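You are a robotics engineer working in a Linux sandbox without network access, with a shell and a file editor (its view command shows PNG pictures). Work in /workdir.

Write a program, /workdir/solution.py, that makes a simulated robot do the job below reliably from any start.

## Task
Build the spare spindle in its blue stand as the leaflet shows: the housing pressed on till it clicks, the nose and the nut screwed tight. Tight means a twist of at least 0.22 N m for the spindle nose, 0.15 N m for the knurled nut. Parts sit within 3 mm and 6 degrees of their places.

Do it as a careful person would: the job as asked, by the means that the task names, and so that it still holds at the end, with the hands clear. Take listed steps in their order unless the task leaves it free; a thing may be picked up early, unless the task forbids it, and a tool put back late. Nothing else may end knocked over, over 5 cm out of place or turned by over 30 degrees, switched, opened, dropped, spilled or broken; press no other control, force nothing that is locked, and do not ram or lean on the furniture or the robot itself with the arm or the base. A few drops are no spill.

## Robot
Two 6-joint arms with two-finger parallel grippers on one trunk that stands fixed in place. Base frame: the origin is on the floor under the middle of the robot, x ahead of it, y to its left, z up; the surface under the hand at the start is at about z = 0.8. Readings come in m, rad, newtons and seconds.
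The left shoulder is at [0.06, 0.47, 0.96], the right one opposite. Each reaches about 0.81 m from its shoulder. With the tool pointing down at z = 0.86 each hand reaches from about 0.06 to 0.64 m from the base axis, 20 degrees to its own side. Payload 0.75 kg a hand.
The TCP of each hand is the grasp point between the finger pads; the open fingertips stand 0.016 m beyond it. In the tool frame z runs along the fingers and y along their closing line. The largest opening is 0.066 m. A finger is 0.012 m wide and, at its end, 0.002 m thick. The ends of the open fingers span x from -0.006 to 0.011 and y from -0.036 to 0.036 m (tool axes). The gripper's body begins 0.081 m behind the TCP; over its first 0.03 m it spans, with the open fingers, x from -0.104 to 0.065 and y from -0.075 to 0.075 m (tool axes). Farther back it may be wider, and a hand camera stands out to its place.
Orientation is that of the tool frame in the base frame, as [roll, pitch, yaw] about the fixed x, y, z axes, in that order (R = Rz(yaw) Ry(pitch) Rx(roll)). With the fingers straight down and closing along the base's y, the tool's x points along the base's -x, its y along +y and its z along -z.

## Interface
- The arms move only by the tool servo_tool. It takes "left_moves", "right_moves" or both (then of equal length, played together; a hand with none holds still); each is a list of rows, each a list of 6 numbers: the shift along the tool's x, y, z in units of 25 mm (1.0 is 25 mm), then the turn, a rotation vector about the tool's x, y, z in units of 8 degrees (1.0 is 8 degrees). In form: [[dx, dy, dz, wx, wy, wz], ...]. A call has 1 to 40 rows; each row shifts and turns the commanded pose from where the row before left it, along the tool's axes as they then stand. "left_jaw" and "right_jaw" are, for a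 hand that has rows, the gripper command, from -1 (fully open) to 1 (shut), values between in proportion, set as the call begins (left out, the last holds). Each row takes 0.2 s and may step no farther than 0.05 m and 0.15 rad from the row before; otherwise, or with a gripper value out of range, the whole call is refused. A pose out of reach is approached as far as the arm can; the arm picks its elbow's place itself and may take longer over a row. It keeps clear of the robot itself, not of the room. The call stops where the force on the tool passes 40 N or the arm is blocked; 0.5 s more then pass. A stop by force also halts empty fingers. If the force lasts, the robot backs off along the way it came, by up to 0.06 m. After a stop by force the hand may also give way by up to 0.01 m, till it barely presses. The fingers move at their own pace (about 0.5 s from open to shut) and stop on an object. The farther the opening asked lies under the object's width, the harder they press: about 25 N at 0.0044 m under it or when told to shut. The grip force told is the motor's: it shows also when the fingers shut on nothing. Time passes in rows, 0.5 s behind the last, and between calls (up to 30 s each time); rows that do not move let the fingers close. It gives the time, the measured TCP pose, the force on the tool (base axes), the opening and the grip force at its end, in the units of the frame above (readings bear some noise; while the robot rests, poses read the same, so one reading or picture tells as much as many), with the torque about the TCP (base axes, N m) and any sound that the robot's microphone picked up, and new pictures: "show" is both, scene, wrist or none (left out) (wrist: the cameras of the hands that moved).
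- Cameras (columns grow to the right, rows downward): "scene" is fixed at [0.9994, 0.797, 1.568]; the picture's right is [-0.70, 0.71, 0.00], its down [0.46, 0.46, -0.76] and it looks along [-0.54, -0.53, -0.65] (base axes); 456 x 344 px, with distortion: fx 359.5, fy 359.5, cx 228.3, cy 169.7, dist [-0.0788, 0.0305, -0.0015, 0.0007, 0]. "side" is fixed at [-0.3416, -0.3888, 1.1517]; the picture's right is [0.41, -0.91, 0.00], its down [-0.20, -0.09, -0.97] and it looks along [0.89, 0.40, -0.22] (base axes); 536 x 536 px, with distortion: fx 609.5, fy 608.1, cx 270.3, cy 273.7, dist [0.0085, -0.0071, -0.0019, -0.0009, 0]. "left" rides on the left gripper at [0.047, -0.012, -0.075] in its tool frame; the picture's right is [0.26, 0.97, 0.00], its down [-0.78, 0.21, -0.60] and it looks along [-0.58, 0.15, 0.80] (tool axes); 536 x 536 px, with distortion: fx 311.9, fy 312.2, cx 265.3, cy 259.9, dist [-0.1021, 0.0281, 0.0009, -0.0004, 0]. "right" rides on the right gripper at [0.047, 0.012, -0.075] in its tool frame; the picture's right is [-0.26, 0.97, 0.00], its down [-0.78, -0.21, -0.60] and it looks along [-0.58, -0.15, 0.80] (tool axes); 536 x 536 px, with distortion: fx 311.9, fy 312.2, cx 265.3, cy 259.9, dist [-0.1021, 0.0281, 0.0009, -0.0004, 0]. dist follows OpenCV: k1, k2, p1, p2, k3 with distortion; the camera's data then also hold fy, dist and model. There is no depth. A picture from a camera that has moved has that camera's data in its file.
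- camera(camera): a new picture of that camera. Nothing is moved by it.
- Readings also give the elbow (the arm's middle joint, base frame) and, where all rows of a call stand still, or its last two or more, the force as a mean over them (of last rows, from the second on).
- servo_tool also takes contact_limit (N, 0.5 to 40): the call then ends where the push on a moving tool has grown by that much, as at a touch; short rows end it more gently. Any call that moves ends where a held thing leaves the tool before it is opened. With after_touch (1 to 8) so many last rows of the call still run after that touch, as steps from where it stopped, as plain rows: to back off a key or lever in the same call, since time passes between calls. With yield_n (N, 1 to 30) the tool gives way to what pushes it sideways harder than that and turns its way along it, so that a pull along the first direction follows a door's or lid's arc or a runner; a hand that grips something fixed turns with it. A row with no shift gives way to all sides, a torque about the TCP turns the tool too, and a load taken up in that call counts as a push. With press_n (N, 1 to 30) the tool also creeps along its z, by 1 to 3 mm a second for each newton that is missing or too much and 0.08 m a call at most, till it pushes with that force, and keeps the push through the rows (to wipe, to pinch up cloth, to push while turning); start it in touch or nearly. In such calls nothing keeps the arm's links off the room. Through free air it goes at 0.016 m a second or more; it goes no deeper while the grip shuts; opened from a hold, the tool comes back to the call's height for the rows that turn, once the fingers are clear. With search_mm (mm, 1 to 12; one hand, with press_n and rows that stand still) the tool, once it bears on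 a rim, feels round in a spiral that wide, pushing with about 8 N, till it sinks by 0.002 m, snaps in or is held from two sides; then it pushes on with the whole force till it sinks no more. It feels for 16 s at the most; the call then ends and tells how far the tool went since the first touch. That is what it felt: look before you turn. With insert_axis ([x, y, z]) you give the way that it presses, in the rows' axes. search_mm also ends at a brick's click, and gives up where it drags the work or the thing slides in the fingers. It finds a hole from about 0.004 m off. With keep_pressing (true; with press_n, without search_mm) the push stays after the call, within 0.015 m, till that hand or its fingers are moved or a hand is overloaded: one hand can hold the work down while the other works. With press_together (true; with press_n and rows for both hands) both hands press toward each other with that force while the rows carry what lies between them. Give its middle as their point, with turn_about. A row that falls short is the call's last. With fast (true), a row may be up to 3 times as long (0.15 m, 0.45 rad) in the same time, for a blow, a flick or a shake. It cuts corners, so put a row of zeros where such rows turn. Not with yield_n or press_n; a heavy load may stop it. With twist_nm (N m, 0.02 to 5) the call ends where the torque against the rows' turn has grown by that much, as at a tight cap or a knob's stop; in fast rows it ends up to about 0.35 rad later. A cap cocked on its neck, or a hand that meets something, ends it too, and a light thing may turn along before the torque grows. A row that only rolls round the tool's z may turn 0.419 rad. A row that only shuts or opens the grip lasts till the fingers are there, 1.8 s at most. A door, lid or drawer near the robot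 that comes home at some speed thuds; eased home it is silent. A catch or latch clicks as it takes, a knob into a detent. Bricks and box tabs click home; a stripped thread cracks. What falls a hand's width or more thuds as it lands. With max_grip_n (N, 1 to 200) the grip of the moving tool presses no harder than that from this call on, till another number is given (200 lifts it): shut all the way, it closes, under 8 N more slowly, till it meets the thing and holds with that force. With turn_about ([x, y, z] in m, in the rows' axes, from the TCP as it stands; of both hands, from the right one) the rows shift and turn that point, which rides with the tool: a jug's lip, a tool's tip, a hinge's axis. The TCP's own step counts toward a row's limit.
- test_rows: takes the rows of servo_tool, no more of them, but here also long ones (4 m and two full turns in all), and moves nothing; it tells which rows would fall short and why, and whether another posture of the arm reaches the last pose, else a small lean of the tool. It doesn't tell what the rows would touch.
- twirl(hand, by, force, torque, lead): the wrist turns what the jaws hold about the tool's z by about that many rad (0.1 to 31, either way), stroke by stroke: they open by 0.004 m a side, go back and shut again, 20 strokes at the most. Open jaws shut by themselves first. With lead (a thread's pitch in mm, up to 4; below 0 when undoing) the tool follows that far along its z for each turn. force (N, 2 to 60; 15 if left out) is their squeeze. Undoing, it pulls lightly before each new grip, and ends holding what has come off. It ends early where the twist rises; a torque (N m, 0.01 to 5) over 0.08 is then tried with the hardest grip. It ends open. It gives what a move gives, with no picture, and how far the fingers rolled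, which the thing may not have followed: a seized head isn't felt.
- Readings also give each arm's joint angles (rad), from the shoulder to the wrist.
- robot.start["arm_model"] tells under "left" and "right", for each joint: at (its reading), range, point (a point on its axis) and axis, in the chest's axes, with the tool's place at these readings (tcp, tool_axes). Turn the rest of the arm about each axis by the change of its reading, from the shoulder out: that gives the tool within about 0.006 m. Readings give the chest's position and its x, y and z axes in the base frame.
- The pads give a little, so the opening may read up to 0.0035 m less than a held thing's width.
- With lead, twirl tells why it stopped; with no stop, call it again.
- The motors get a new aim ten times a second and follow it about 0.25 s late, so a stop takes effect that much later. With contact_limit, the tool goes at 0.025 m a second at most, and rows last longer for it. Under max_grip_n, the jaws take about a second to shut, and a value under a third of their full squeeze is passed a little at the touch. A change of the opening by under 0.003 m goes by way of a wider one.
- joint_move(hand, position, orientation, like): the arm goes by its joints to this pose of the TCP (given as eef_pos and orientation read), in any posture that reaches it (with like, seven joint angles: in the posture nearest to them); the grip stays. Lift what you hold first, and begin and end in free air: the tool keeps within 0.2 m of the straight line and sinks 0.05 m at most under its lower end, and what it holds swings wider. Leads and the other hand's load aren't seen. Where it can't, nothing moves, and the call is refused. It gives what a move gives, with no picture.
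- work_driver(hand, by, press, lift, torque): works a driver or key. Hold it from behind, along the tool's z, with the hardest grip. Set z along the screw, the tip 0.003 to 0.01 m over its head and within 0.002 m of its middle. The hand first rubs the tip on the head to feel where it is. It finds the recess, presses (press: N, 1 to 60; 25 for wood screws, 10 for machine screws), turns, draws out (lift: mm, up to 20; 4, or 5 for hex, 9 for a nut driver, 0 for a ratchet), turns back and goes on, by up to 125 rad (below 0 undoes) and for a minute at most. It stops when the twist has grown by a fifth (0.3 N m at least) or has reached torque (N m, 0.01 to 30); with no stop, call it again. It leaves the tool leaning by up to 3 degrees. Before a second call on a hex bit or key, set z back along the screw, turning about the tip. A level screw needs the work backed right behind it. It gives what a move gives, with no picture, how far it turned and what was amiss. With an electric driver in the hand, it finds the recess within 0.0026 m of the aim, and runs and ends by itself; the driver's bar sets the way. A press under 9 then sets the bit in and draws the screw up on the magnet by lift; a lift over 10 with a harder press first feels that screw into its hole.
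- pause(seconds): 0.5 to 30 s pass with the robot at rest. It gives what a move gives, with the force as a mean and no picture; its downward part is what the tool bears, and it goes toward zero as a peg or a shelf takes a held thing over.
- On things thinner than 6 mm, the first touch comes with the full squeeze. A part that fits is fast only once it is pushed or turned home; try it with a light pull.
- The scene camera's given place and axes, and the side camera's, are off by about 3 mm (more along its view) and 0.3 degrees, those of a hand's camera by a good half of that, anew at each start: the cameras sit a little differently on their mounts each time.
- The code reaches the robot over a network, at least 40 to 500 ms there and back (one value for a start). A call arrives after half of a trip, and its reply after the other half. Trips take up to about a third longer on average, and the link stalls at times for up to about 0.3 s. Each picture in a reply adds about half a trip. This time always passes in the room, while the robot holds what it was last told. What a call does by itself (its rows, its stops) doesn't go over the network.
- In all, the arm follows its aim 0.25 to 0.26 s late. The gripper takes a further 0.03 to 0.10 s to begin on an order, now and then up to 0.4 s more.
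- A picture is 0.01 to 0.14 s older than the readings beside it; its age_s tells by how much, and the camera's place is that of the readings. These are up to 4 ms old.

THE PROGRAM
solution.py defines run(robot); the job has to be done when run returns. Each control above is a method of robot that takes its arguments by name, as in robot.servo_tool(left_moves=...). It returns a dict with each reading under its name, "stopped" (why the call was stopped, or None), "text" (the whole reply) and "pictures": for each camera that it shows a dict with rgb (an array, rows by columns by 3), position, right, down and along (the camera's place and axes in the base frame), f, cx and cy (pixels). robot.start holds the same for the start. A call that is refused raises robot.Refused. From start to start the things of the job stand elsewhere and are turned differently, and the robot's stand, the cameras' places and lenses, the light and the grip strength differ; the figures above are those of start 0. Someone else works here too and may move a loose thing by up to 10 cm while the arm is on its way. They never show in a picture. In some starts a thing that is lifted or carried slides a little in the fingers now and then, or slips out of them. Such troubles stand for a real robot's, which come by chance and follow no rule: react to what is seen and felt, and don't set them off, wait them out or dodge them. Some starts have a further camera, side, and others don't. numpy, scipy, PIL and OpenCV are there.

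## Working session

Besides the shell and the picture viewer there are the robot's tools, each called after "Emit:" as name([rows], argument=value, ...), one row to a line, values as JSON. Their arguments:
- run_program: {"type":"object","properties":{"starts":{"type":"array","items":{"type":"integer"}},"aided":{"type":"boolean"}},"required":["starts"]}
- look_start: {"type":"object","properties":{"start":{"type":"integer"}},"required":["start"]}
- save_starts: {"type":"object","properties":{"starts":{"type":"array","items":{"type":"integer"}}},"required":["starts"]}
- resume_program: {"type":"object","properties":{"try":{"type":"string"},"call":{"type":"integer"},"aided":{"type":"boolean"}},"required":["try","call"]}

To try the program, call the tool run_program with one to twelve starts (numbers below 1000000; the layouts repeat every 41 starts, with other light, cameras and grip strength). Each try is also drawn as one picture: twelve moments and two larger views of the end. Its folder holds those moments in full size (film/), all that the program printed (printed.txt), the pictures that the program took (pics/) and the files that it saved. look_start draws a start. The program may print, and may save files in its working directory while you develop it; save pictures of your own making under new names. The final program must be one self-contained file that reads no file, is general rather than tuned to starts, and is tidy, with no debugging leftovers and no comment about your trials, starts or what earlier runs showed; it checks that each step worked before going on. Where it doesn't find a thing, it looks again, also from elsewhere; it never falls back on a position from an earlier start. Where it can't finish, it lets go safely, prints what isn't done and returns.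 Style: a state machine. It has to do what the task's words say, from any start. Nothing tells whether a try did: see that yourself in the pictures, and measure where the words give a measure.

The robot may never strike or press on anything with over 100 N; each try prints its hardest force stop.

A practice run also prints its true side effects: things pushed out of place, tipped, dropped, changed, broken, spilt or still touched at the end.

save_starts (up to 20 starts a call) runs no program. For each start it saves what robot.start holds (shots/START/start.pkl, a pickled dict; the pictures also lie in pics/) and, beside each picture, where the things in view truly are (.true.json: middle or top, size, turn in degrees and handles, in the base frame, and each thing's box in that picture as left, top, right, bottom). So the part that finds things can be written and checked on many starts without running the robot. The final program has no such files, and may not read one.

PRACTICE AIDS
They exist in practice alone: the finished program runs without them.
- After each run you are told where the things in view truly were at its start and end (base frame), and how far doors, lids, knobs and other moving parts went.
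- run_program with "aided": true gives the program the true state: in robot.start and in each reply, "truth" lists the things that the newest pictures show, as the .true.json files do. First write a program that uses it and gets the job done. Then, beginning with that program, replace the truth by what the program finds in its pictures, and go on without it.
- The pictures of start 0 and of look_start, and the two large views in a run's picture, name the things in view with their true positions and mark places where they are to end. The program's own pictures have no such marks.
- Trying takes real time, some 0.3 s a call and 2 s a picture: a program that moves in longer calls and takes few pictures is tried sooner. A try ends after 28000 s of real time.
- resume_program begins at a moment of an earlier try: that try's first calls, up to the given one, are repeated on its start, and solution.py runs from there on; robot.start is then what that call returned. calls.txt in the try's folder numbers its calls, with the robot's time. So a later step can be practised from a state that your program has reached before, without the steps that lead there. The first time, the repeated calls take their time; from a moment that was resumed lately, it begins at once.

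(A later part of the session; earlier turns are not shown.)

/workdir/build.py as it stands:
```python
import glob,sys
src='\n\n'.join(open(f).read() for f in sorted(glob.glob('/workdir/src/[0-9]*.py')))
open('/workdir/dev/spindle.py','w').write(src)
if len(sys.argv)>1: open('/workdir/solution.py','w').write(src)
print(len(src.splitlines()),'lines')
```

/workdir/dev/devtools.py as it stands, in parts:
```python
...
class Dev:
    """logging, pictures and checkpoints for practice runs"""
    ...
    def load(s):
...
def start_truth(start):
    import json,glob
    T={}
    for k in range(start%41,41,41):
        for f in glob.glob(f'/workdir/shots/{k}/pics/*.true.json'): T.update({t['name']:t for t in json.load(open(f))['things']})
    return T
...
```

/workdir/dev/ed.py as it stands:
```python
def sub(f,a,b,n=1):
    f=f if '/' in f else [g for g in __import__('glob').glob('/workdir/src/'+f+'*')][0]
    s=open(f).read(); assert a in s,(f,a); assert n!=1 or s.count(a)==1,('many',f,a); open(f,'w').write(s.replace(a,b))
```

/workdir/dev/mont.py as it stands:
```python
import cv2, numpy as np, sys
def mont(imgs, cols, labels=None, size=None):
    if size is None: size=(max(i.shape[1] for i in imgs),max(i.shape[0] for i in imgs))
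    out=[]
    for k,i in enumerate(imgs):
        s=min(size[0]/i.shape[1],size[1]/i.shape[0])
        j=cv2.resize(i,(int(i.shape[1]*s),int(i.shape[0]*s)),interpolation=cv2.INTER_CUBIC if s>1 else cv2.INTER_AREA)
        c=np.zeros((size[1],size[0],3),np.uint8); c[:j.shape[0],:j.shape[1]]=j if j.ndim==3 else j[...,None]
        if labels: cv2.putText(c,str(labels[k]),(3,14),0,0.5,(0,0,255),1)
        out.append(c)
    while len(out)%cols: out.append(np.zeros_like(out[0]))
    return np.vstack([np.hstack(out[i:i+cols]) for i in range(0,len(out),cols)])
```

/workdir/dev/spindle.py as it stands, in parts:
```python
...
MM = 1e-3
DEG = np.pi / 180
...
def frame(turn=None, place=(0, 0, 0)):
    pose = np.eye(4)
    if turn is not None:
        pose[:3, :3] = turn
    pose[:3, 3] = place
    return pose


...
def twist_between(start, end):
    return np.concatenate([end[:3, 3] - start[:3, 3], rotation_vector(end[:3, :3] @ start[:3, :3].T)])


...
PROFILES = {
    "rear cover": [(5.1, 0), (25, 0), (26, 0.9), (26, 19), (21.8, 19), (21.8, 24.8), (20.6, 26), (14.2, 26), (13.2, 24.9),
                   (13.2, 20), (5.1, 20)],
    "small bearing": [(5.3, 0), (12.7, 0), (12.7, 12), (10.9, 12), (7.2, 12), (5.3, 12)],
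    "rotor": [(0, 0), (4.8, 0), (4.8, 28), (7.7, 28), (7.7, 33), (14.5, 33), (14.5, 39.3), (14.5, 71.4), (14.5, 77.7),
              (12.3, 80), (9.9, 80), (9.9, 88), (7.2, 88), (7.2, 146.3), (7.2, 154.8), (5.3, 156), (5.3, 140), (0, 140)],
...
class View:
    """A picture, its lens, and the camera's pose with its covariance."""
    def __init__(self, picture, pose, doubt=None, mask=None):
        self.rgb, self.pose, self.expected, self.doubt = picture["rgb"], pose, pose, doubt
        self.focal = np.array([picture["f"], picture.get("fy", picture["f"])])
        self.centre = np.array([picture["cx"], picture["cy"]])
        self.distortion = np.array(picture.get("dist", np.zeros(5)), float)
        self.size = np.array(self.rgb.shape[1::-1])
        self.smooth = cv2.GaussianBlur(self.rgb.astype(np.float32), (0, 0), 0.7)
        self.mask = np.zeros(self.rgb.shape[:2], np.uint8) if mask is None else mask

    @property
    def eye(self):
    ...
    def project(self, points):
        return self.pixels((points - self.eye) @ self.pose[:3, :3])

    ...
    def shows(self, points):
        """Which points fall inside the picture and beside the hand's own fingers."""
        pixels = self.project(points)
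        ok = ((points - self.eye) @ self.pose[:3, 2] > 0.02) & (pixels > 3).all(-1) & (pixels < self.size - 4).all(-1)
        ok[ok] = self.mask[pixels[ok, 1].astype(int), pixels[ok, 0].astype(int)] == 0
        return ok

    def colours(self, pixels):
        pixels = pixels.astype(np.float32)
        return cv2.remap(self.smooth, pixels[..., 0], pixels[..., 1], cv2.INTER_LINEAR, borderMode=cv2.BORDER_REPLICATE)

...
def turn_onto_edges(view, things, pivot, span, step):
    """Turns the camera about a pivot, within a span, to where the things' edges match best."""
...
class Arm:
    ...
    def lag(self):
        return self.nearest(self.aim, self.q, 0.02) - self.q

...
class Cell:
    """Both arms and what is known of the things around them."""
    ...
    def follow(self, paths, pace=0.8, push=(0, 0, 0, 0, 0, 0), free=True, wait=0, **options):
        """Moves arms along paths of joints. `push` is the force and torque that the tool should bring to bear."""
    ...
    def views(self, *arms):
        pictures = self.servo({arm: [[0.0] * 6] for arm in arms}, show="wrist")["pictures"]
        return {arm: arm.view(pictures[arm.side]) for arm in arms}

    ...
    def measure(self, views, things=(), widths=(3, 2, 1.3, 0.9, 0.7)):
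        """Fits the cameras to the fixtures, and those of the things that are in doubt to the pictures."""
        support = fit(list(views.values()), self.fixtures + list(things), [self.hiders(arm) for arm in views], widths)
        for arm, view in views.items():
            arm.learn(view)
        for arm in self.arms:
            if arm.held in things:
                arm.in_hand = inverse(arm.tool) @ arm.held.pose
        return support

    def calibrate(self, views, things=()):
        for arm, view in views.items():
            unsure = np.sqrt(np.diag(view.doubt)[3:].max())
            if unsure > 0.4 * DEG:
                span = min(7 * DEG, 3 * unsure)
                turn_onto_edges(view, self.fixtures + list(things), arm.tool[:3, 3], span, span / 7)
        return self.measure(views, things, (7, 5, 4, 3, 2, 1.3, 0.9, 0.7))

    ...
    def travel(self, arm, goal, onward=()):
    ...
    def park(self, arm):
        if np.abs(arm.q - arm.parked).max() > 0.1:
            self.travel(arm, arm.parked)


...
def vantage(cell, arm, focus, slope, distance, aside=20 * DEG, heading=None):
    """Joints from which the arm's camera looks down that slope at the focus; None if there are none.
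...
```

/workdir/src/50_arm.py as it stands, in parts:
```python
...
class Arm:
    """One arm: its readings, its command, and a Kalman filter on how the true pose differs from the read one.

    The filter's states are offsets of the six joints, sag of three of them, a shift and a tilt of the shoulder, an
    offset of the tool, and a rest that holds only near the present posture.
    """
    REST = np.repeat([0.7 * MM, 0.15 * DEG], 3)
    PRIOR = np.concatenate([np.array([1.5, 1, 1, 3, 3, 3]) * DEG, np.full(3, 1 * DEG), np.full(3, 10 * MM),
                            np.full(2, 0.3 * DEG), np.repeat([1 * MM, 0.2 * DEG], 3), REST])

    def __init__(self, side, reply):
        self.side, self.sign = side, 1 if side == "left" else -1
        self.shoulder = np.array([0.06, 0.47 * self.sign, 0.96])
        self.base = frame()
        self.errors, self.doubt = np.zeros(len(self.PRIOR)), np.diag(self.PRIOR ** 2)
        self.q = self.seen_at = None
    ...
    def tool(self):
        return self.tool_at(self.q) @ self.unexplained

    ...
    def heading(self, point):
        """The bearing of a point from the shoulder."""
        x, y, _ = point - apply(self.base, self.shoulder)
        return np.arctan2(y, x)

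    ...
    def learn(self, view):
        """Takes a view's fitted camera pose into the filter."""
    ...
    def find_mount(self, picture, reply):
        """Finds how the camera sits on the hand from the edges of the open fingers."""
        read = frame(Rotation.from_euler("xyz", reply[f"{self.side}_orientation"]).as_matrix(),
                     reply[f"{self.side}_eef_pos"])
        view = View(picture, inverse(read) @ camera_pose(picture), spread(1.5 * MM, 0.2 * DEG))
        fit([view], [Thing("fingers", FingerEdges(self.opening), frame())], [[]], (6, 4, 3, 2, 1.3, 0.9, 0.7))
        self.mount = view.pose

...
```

View /workdir/v/a.png

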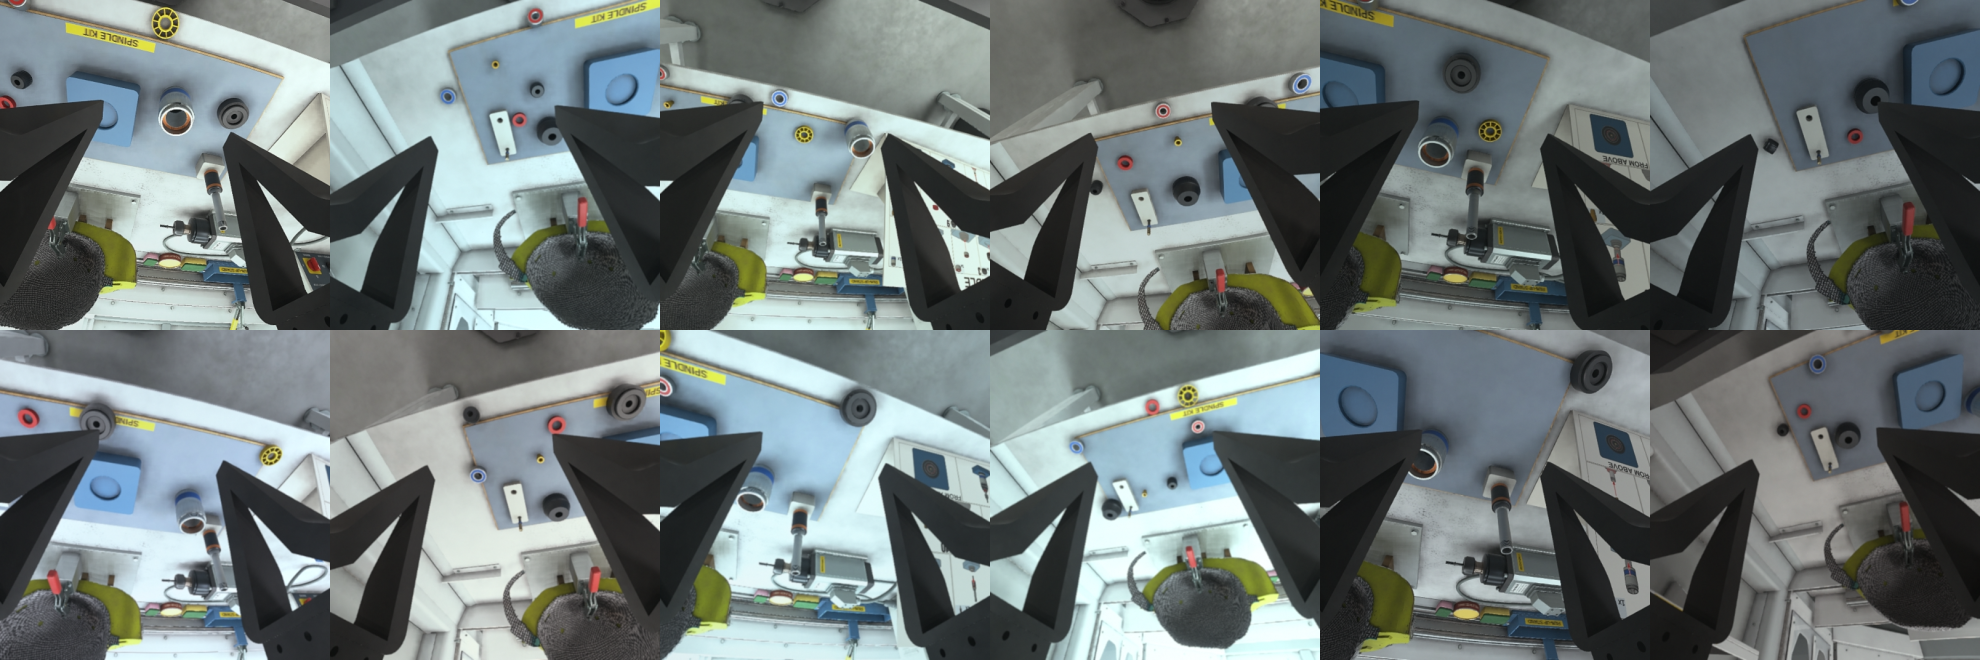

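```bash
cd /workdir; cat > src/65_finding.py <<'E'
# ---------------------------------------------------------------- finding things

def find_board(views):
    """The board's origin in the frame of the views: where the bench looks as blue as the mat and the stand should."""
    step = 0.01
    x, y = np.meshgrid(np.arange(0.05, 0.95, step), np.arange(-0.75, 0.75, step), indexing="ij")
    points = np.stack([x, y, np.full_like(x, MAT_LEVEL)], -1)
    x, y = np.meshgrid(np.arange(-18, 19) * step, np.arange(-33, 34) * step, indexing="ij")
    pattern = ((abs(x - 0.005) < 0.13) & (abs(y) < 0.28)) + 1.5 * (np.maximum(abs(x), abs(y)) < 0.055)
    score = 0
    for view in views:
        red, _, blue = np.moveaxis(view.colours(view.project(points)), -1, 0)
        seen = view.shows(points).astype(float)
        blueness = seen * np.clip((blue - red) / (blue + red + 40), -0.05, 0.35)
        n, p, pp, b, pb = (cv2.filter2D(image, -1, pattern ** power, borderType=cv2.BORDER_CONSTANT)
                           for image, power in ((seen, 0), (seen, 1), (seen, 2), (blueness, 0), (blueness, 1)))
        score = score + (pb - p * b / (n + 1)) / np.sqrt(pp - p * p / (n + 1) + 20)
    best = np.unravel_index(score.argmax(), score.shape)
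    return points[best], score[best]
E
cd dev; python - <<'E'
from ed import sub
sub('30','TABLE = -10 * MM\n','MAT_LEVEL = 0.81    # over the floor, roughly\nTABLE = -10 * MM\n')
sub('50','''        rows, last, within = [], self.q, np.clip((self.lag() - low) / (high - low), 0, 1)''','''        rows, last, within = [], self.q, np.clip((self.lag() - low) / (high - low), 0, 1)''')
sub('50','''            count = int(max(np.linalg.norm(travel[:3].sum(1)) / 0.05, np.linalg.norm(travel[3:].sum(1)) / 0.17) / pace)
''','''            length = max(np.linalg.norm(travel[:3].sum(1)) / 0.05, np.linalg.norm(travel[3:].sum(1)) / 0.17)
            count = int(length / pace) if pace < 1 else 0
''')
sub('50','The pace is a share of the longest plain row; over 1 the rows have to be played as fast ones.','The pace is a share of the longest plain row. From 1 on each point of the path is one row; over 1 a fast one.')
sub('30','"spindle nose": (11, 185, 114)','"spindle nose": (11, 185, 110)')
sub('30','"dust ring": (5.5, 185, 145)','"dust ring": (5.5, 185, 146)')
sub('30','"knurled nut": (11, 225, 178.5)','"knurled nut": (11, 225, 174)')
E
cd ..; python build.py; cd dev; cat > t34.py <<'E'
from devtools import *
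class R: pass
for s in range(41):
    r=R(); r.start=pickle.load(open(f'/workdir/shots/{s}/start.pkl','rb')); c=Cell(r); T=start_truth(s); S=np.r_[T['spindle build stand']['centre'][:2],0.81]
    for a in c.arms: a.find_mount(r.start['pictures'][a.side],r.start)
    V=[a.view(r.start['pictures'][a.side]) for a in c.arms]
    p,sc=find_board(V); print(s,((p-S)[:2]*1e3).round(),round(sc,2),[((find_board([v])[0]-S)[:2]*1e3).round() for v in V])
E
python t34.py
```

```text
1252 lines
0 [ 5. 30.] 3.15 [array([-15.,  20.]), array([ 5., 30.])]
1 [ 15. -10.] 2.85 [array([15., 20.]), array([ 15., -20.])]
2 [-5. 20.] 3.17 [array([ -5., -20.]), array([-5., 20.])]
3 [ 25. -10.] 2.56 [array([  5., -10.]), array([ 35., -10.])]
4 [-5. 10.] 3.27 [array([-5., 10.]), array([ 5., 10.])]
5 [5. 0.] 3.11 [array([5., 0.]), array([-5., 10.])]
6 [  5. -10.] 3.03 [array([ 5., 10.]), array([  5., -10.])]
7 [5. 0.] 3.14 [array([-5., 10.]), array([  5., -10.])]
8 [15. 10.] 3.08 [array([15., 20.]), array([15.,  0.])]
9 [ 5. 20.] 2.69 [array([ 5., 10.]), array([ 5., 20.])]
10 [ 15. -10.] 3.21 [array([  5., -10.]), array([15.,  0.])]
11 [25.  0.] 3.07 [array([-5., 10.]), array([25.,  0.])]
12 [  5. -30.] 2.95 [array([15.,  0.]), array([  5., -30.])]
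13 [ 5. 10.] 2.9 [array([ 5., 10.]), array([  5., -10.])]
14 [15. 10.] 3.33 [array([25., 20.]), array([5., 0.])]
15 [ 5. 10.] 2.82 [array([ 5., 10.]), array([5., 0.])]
16 [  5. -10.] 3.3 [array([ 5., 10.]), array([ -5., -10.])]
17 [ -5. -20.] 2.36 [array([ -5., -30.]), array([ 5., 10.])]
18 [25.  0.] 1.84 [array([  5., -10.]), array([25.,  0.])]
19 [15.  0.] 2.81 [array([15., 10.]), array([ 25., -10.])]
20 [5. 0.] 2.92 [array([5., 0.]), array([ 5., 10.])]
21 [ -5. -10.] 3.19 [array([-15., -10.]), array([-5., 10.])]
22 [  5. -10.] 3.19 [array([ -5., -10.]), array([ 15., -10.])]
23 [ 5. 10.] 3.22 [array([5., 0.]), array([-5., 10.])]
24 [35.  0.] 2.3 [array([ 25., -10.]), array([35.,  0.])]
25 [5. 0.] 2.28 [array([5., 0.]), array([-5., 10.])]
26 [-5. 10.] 3.54 [array([-15.,   0.]), array([ 5., 10.])]
27 [15.  0.] 3.01 [array([25.,  0.]), array([15.,  0.])]
28 [ -5. -30.] 3.06 [array([-15., -30.]), array([ 5., 10.])]
29 [15. 10.] 2.98 [array([15., 20.]), array([ 5., 10.])]
30 [  5. -10.] 3.17 [array([ 5., 10.]), array([ -5., -20.])]
31 [-5.  0.] 2.02 [array([-5.,  0.]), array([-5., 20.])]
32 [ 5. 10.] 3.27 [array([15.,  0.]), array([-5., 40.])]
33 [ 5. 10.] 1.2 [array([ 5., 10.]), array([ 315., -380.])]
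34 [15.  0.] 3.02 [array([5., 0.]), array([ 15., -10.])]
35 [5. 0.] 3.05 [array([5., 0.]), array([ 5., 10.])]
36 [ 15. -10.] 3.39 [array([-5.,  0.]), array([ 15., -20.])]
37 [15. 30.] 2.81 [array([15., 20.]), array([15., 40.])]
38 [5. 0.] 3.31 [array([5., 0.]), array([-5., 40.])]
39 [ 5. 10.] 2.69 [array([  5., -20.]), array([ 5., 20.])]
40 [15.  0.] 2.82 [array([ 15., -10.]), array([ 5., 10.])]
```

```bash
cd /workdir/dev; python - <<'E'
from ed import sub
sub('50','np.full(3, 1 * DEG), np.full(3, 10 * MM),','np.full(3, 1 * DEG), np.array([20, 20, 10]) * MM,')
sub('60','''                span = min(7 * DEG, 3 * unsure)
                turn_onto_edges(view, self.fixtures + list(things), arm.tool[:3, 3], span, span / 7)''','''                span = min(9 * DEG, 3 * unsure)
                turn_onto_edges(view, self.fixtures + list(things), arm.tool[:3, 3], span, span / 8)''')
sub('60','''        for arm, view in views.items():
            arm.learn(view)
''','''        for arm, view in views.items():
            counts, shares = np.array([value for (seen, _), value in support.items() if seen is view]).T
            view.agreement = counts @ shares / (counts.sum() + 10)
            if view.agreement > 0.33:
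                arm.learn(view)
''')
sub('40','''        self.mask = np.zeros(self.rgb.shape[:2], np.uint8) if mask is None else mask
''','''        self.mask = np.zeros(self.rgb.shape[:2], np.uint8) if mask is None else mask
        self.agreement = 0.0
''')
E
cd ..; python build.py; cd dev; cat > exp_survey.py <<'E'
import sys; sys.path.insert(0,'/workdir/dev')
from devtools import *
def dump(v,**kw): return dict(rgb=cv2.imencode('.png',np.ascontiguousarray(v.rgb))[1],focal=v.focal,centre=v.centre,dist=v.distortion,pose=v.pose,doubt=v.doubt,mask=np.packbits(v.mask),agreement=v.agreement,**kw)
def undump(e):
    v=View(dict(rgb=cv2.imdecode(e['rgb'],1),f=e['focal'][0],fy=e['focal'][1],cx=e['centre'][0],cy=e['centre'][1],dist=e['dist']),e['pose'],e['doubt'],np.unpackbits(e['mask']).reshape(536,536)); v.agreement=e['agreement']; v.info={k:x for k,x in e.items() if k not in('rgb','mask')}; return v
SURVEY=(((-20,90),60,0.30,0.5),((-50,240),65,0.28,0.5),((20,190),55,0.27,-0.1),((-80,70),60,0.25,-0.1))
def run(robot):
    d=Dev(robot); c=d.cell=Cell(d.robot); T=start_truth(d.start); d.S=np.r_[T['spindle build stand']['centre'][:2],0.81]; out=[]
    for a in c.arms: a.find_mount(robot.start['pictures'][a.side],robot.start)
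    o,sc=find_board([a.view(robot.start['pictures'][a.side]) for a in c.arms]); d.p('board',(o-d.S)*1e3,sc)
    for a in c.arms: a.base=frame(None,-o); a.seen_at=None
    c.parts['rotor'].pose=frame(None,(0.08,0.225,0.002)); c.parts['long trimming burr'].pose=frame(None,(0.09,-0.22,0))
    c.follow({a:[a.parked] for a in c.arms})
    for a in c.arms:
        for (x,y),slope,dist,turn in SURVEY:
            f=np.array([x,y*a.sign,0])*MM; q=vantage(c,a,f,slope*DEG,dist,aside=14*DEG,heading=a.heading(f)+turn*a.sign)
            if q is None: d.p('no vantage',x,y); continue
            c.travel(a,q); v=c.views(a); sup=c.calibrate(v); v=v[a]
            d.p(a.side,x,y,round(v.agreement,2),[(t.name,n,round(w,2)) for (_,t),(n,w) in sup.items() if n],(twist_between(v.expected,v.pose)*1e3).round(0),d.robot.last['time_s']); out.append(dump(v,kind='survey',side=a.side))
        for n,t in T.items():
            if n in c.parts and n not in('rotor','long trimming burr'):
                f=np.array(t['centre'])-d.S
                if (t['tilt']>5 or n in('brass collet','small bearing')) and (f[1]+d.S[1])*a.sign>=0:
                    for slope,turn in ((55,0),(50,0.8)):
                        q=vantage(c,a,f,slope*DEG,0.19,aside=16*DEG,heading=a.heading(f)+turn*a.sign)
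                        if q is None: d.p('no vantage',n); continue
                        try: c.travel(a,q)
                        except Trouble as e: d.p(e); continue
                        v=c.views(a); c.calibrate(v); v=v[a]; d.p(n,round(v.agreement,2),(twist_between(v.expected,v.pose)*1e3).round(0)); out.append(dump(v,kind=n,side=a.side))
        c.park(a)
    pickle.dump(out,open('views.pkl','wb'))
E
cd ..; cat > solution.py <<'E'
import sys; sys.path.insert(0,'/workdir/dev')
from exp_survey import run
E
cd dev; time python mock.py 3; cat /tmp/mock_start3/notes.txt | cut -c1-100; python - <<'E'
from devtools import *
for s in range(41):
    T=start_truth(s); S=np.r_[T['spindle build stand']['centre'][:2],0.81]
    print(s,(S[:2]*1e3).round(),[(n.split()[0][:5]+n.split()[-1][:3],t['tilt'],((np.array(t['centre'])-S)*1e3).round().astype(int).tolist()) for n,t in T.items() if n in PROFILES and t['tilt']>5],[n for n in PROFILES if n not in T])
E
```

```text
1256 lines
[0] board [ 25. -10.   0.] 2.563142146165794
[3] left -20 90 0.0 [('board', 200, np.float64(0.0)), ('mat', 209, np.float64(0.0)), ('label', 62, n
[5] left -50 240 0.0 [('board', 124, np.float64(0.0)), ('mat', 125, np.float64(0.0)), ('stand', 31, 
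[7] left 20 190 0.0 [('board', 119, np.float64(0.0)), ('mat', 117, np.float64(0.0)), ('stand', 118, 
[9] left -80 70 0.0 [('board', 219, np.float64(0.0)), ('mat', 222, np.float64(0.0)), ('label', 76, n
[12] right -20 90 0.0 [('board', 199, np.float64(0.0)), ('mat', 220, np.float64(0.0)), ('label', 105
[14] right -50 240 0.0 [('board', 145, np.float64(0.0)), ('mat', 145, np.float64(0.0)), ('stand', 62
[16] right 20 190 0.0 [('board', 148, np.float64(0.0)), ('mat', 151, np.float64(0.0)), ('label', 28,
[18] right -80 70 0.0 [('board', 198, np.float64(0.0)), ('mat', 197, np.float64(0.0)), ('label', 69,
[20] small bearing 0.0 [ 0.  0.  0. -0.  0.  0.]
[22] small bearing 0.0 [ 0.  0.  0. -0.  0. -0.]
[24] brass collet 0.0 [ 0.  0.  0. -0. -0. -0.]
[26] brass collet 0.0 [ 0.  0.  0. -0.  0.  0.]
0 [395. -10.] [('smallbea', 30, [-135, -125, 1])] []
1 [395. -10.] [('brasscol', 90, [-38, -296, -4])] []
2 [395. -10.] [('coolifan', 18, [-140, 173, 1]), ('knurlnut', 90, [-147, -82, 2])] []
3 [545.  40.] [] []
4 [ 395. -110.] [('smallbea', 90, [-138, -8, 3]), ('spindnos', 13, [-135, -269, 14])] []
5 [395. -10.] [('spindnos', 12, [-112, -305, 13])] []
6 [395. -10.] [('largebea', 32, [-132, -200, 3])] []
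7 [395. -10.] [] []
8 [395. -10.] [('dustrin', 36, [-80, -286, 1])] []
9 [445. -60.] [] []
10 [395. -10.] [('coolifan', 22, [-103, 290, 2]), ('brasscol', 90, [-81, -343, -4]), ('spindnos', 11, [8, -307, 13])] []
11 [395. -60.] [] []
12 [395. -10.] [('largebea', 27, [-134, 31, 3])] []
13 [ 445. -160.] [('smallbea', 45, [-131, 33, 3]), ('knurlnut', 90, [59, -306, 2])] []
14 [395. -10.] [('rearcov', 18, [-136, 285, 10])] []
15 [395. -10.] [('knurlnut', 90, [-32, -301, 2])] []
16 [395. -10.] [('rearcov', 17, [-138, 123, 10])] []
17 [545.  40.] [('dustrin', 40, [-130, -154, 2]), ('motorhou', 17, [-144, -73, 33])] []
18 [445. -60.] [('rearcov', 17, [-139, 76, 10]), ('smallbea', 90, [-138, 253, 3])] []
19 [395. -10.] [('rearcov', 21, [-132, 248, 11]), ('coolifan', 24, [-132, 19, 2])] []
20 [495.  90.] [('knurlnut', 25, [-140, -258, 5])] []
21 [ 495. -110.] [('rearcov', 19, [-135, 255, 10]), ('coolifan', 16, [-143, -25, 0])] []
22 [395. -10.] [('spindnos', 13, [49, -300, 14]), ('knurlnut', 90, [-151, -132, 2])] []
23 [395. -60.] [('largebea', 34, [-131, -233, 4])] []
24 [495.  40.] [('smallbea', 46, [-131, 200, 3]), ('spindnos', 12, [29, -304, 13])] []
25 [495.  40.] [] []
26 [395. -10.] [('dustrin', 30, [-133, -218, 1]), ('spindnos', 16, [25, -293, 15])] []
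27 [ 395. -110.] [('dustrin', 25, [-35, -291, 0]), ('spindnos', 11, [-106, -306, 13])] []
28 [395. -10.] [('largebea', 36, [-130, -65, 4]), ('spindnos', 18, [-109, -275, 16]), ('knurlnut', 90, [72, -296, 2])] []
29 [395. -10.] [] []
30 [395. -10.] [('largebea', 29, [-81, -288, 3]), ('spindnos', 15, [69, -295, 15])] []
31 [495. -60.] [('spindnos', 15, [-141, 28, 14]), ('knurlnut', 90, [-32, -306, 2])] []
32 [395. -60.] [('largebea', 27, [-85, -289, 3])] []
33 [495.  90.] [] []
34 [395. -10.] [('brasscol', 90, [40, -290, -4]), ('knurlnut', 90, [76, -296, 2])] []
35 [395. -10.] [('smallbea', 35, [-133, 185, 2]), ('largebea', 34, [-131, 84, 4]), ('spindnos', 16, [-136, -259, 15])] []
36 [395. -10.] [] []
37 [495.  40.] [] []
38 [ 395. -110.] [('rearcov', 15, [-119, 297, 9]), ('smallbea', 42, [-131, -49, 3]), ('coolifan', 17, [-142, 130, 0])] []
39 [395. -60.] [('spindnos', 15, [63, -296, 14])] []
40 [395. -10.] [('spindnos', 11, [-17, -308, 13])] []
real	0m19.390s
user	0m18.389s
sys	0m0.540s
```

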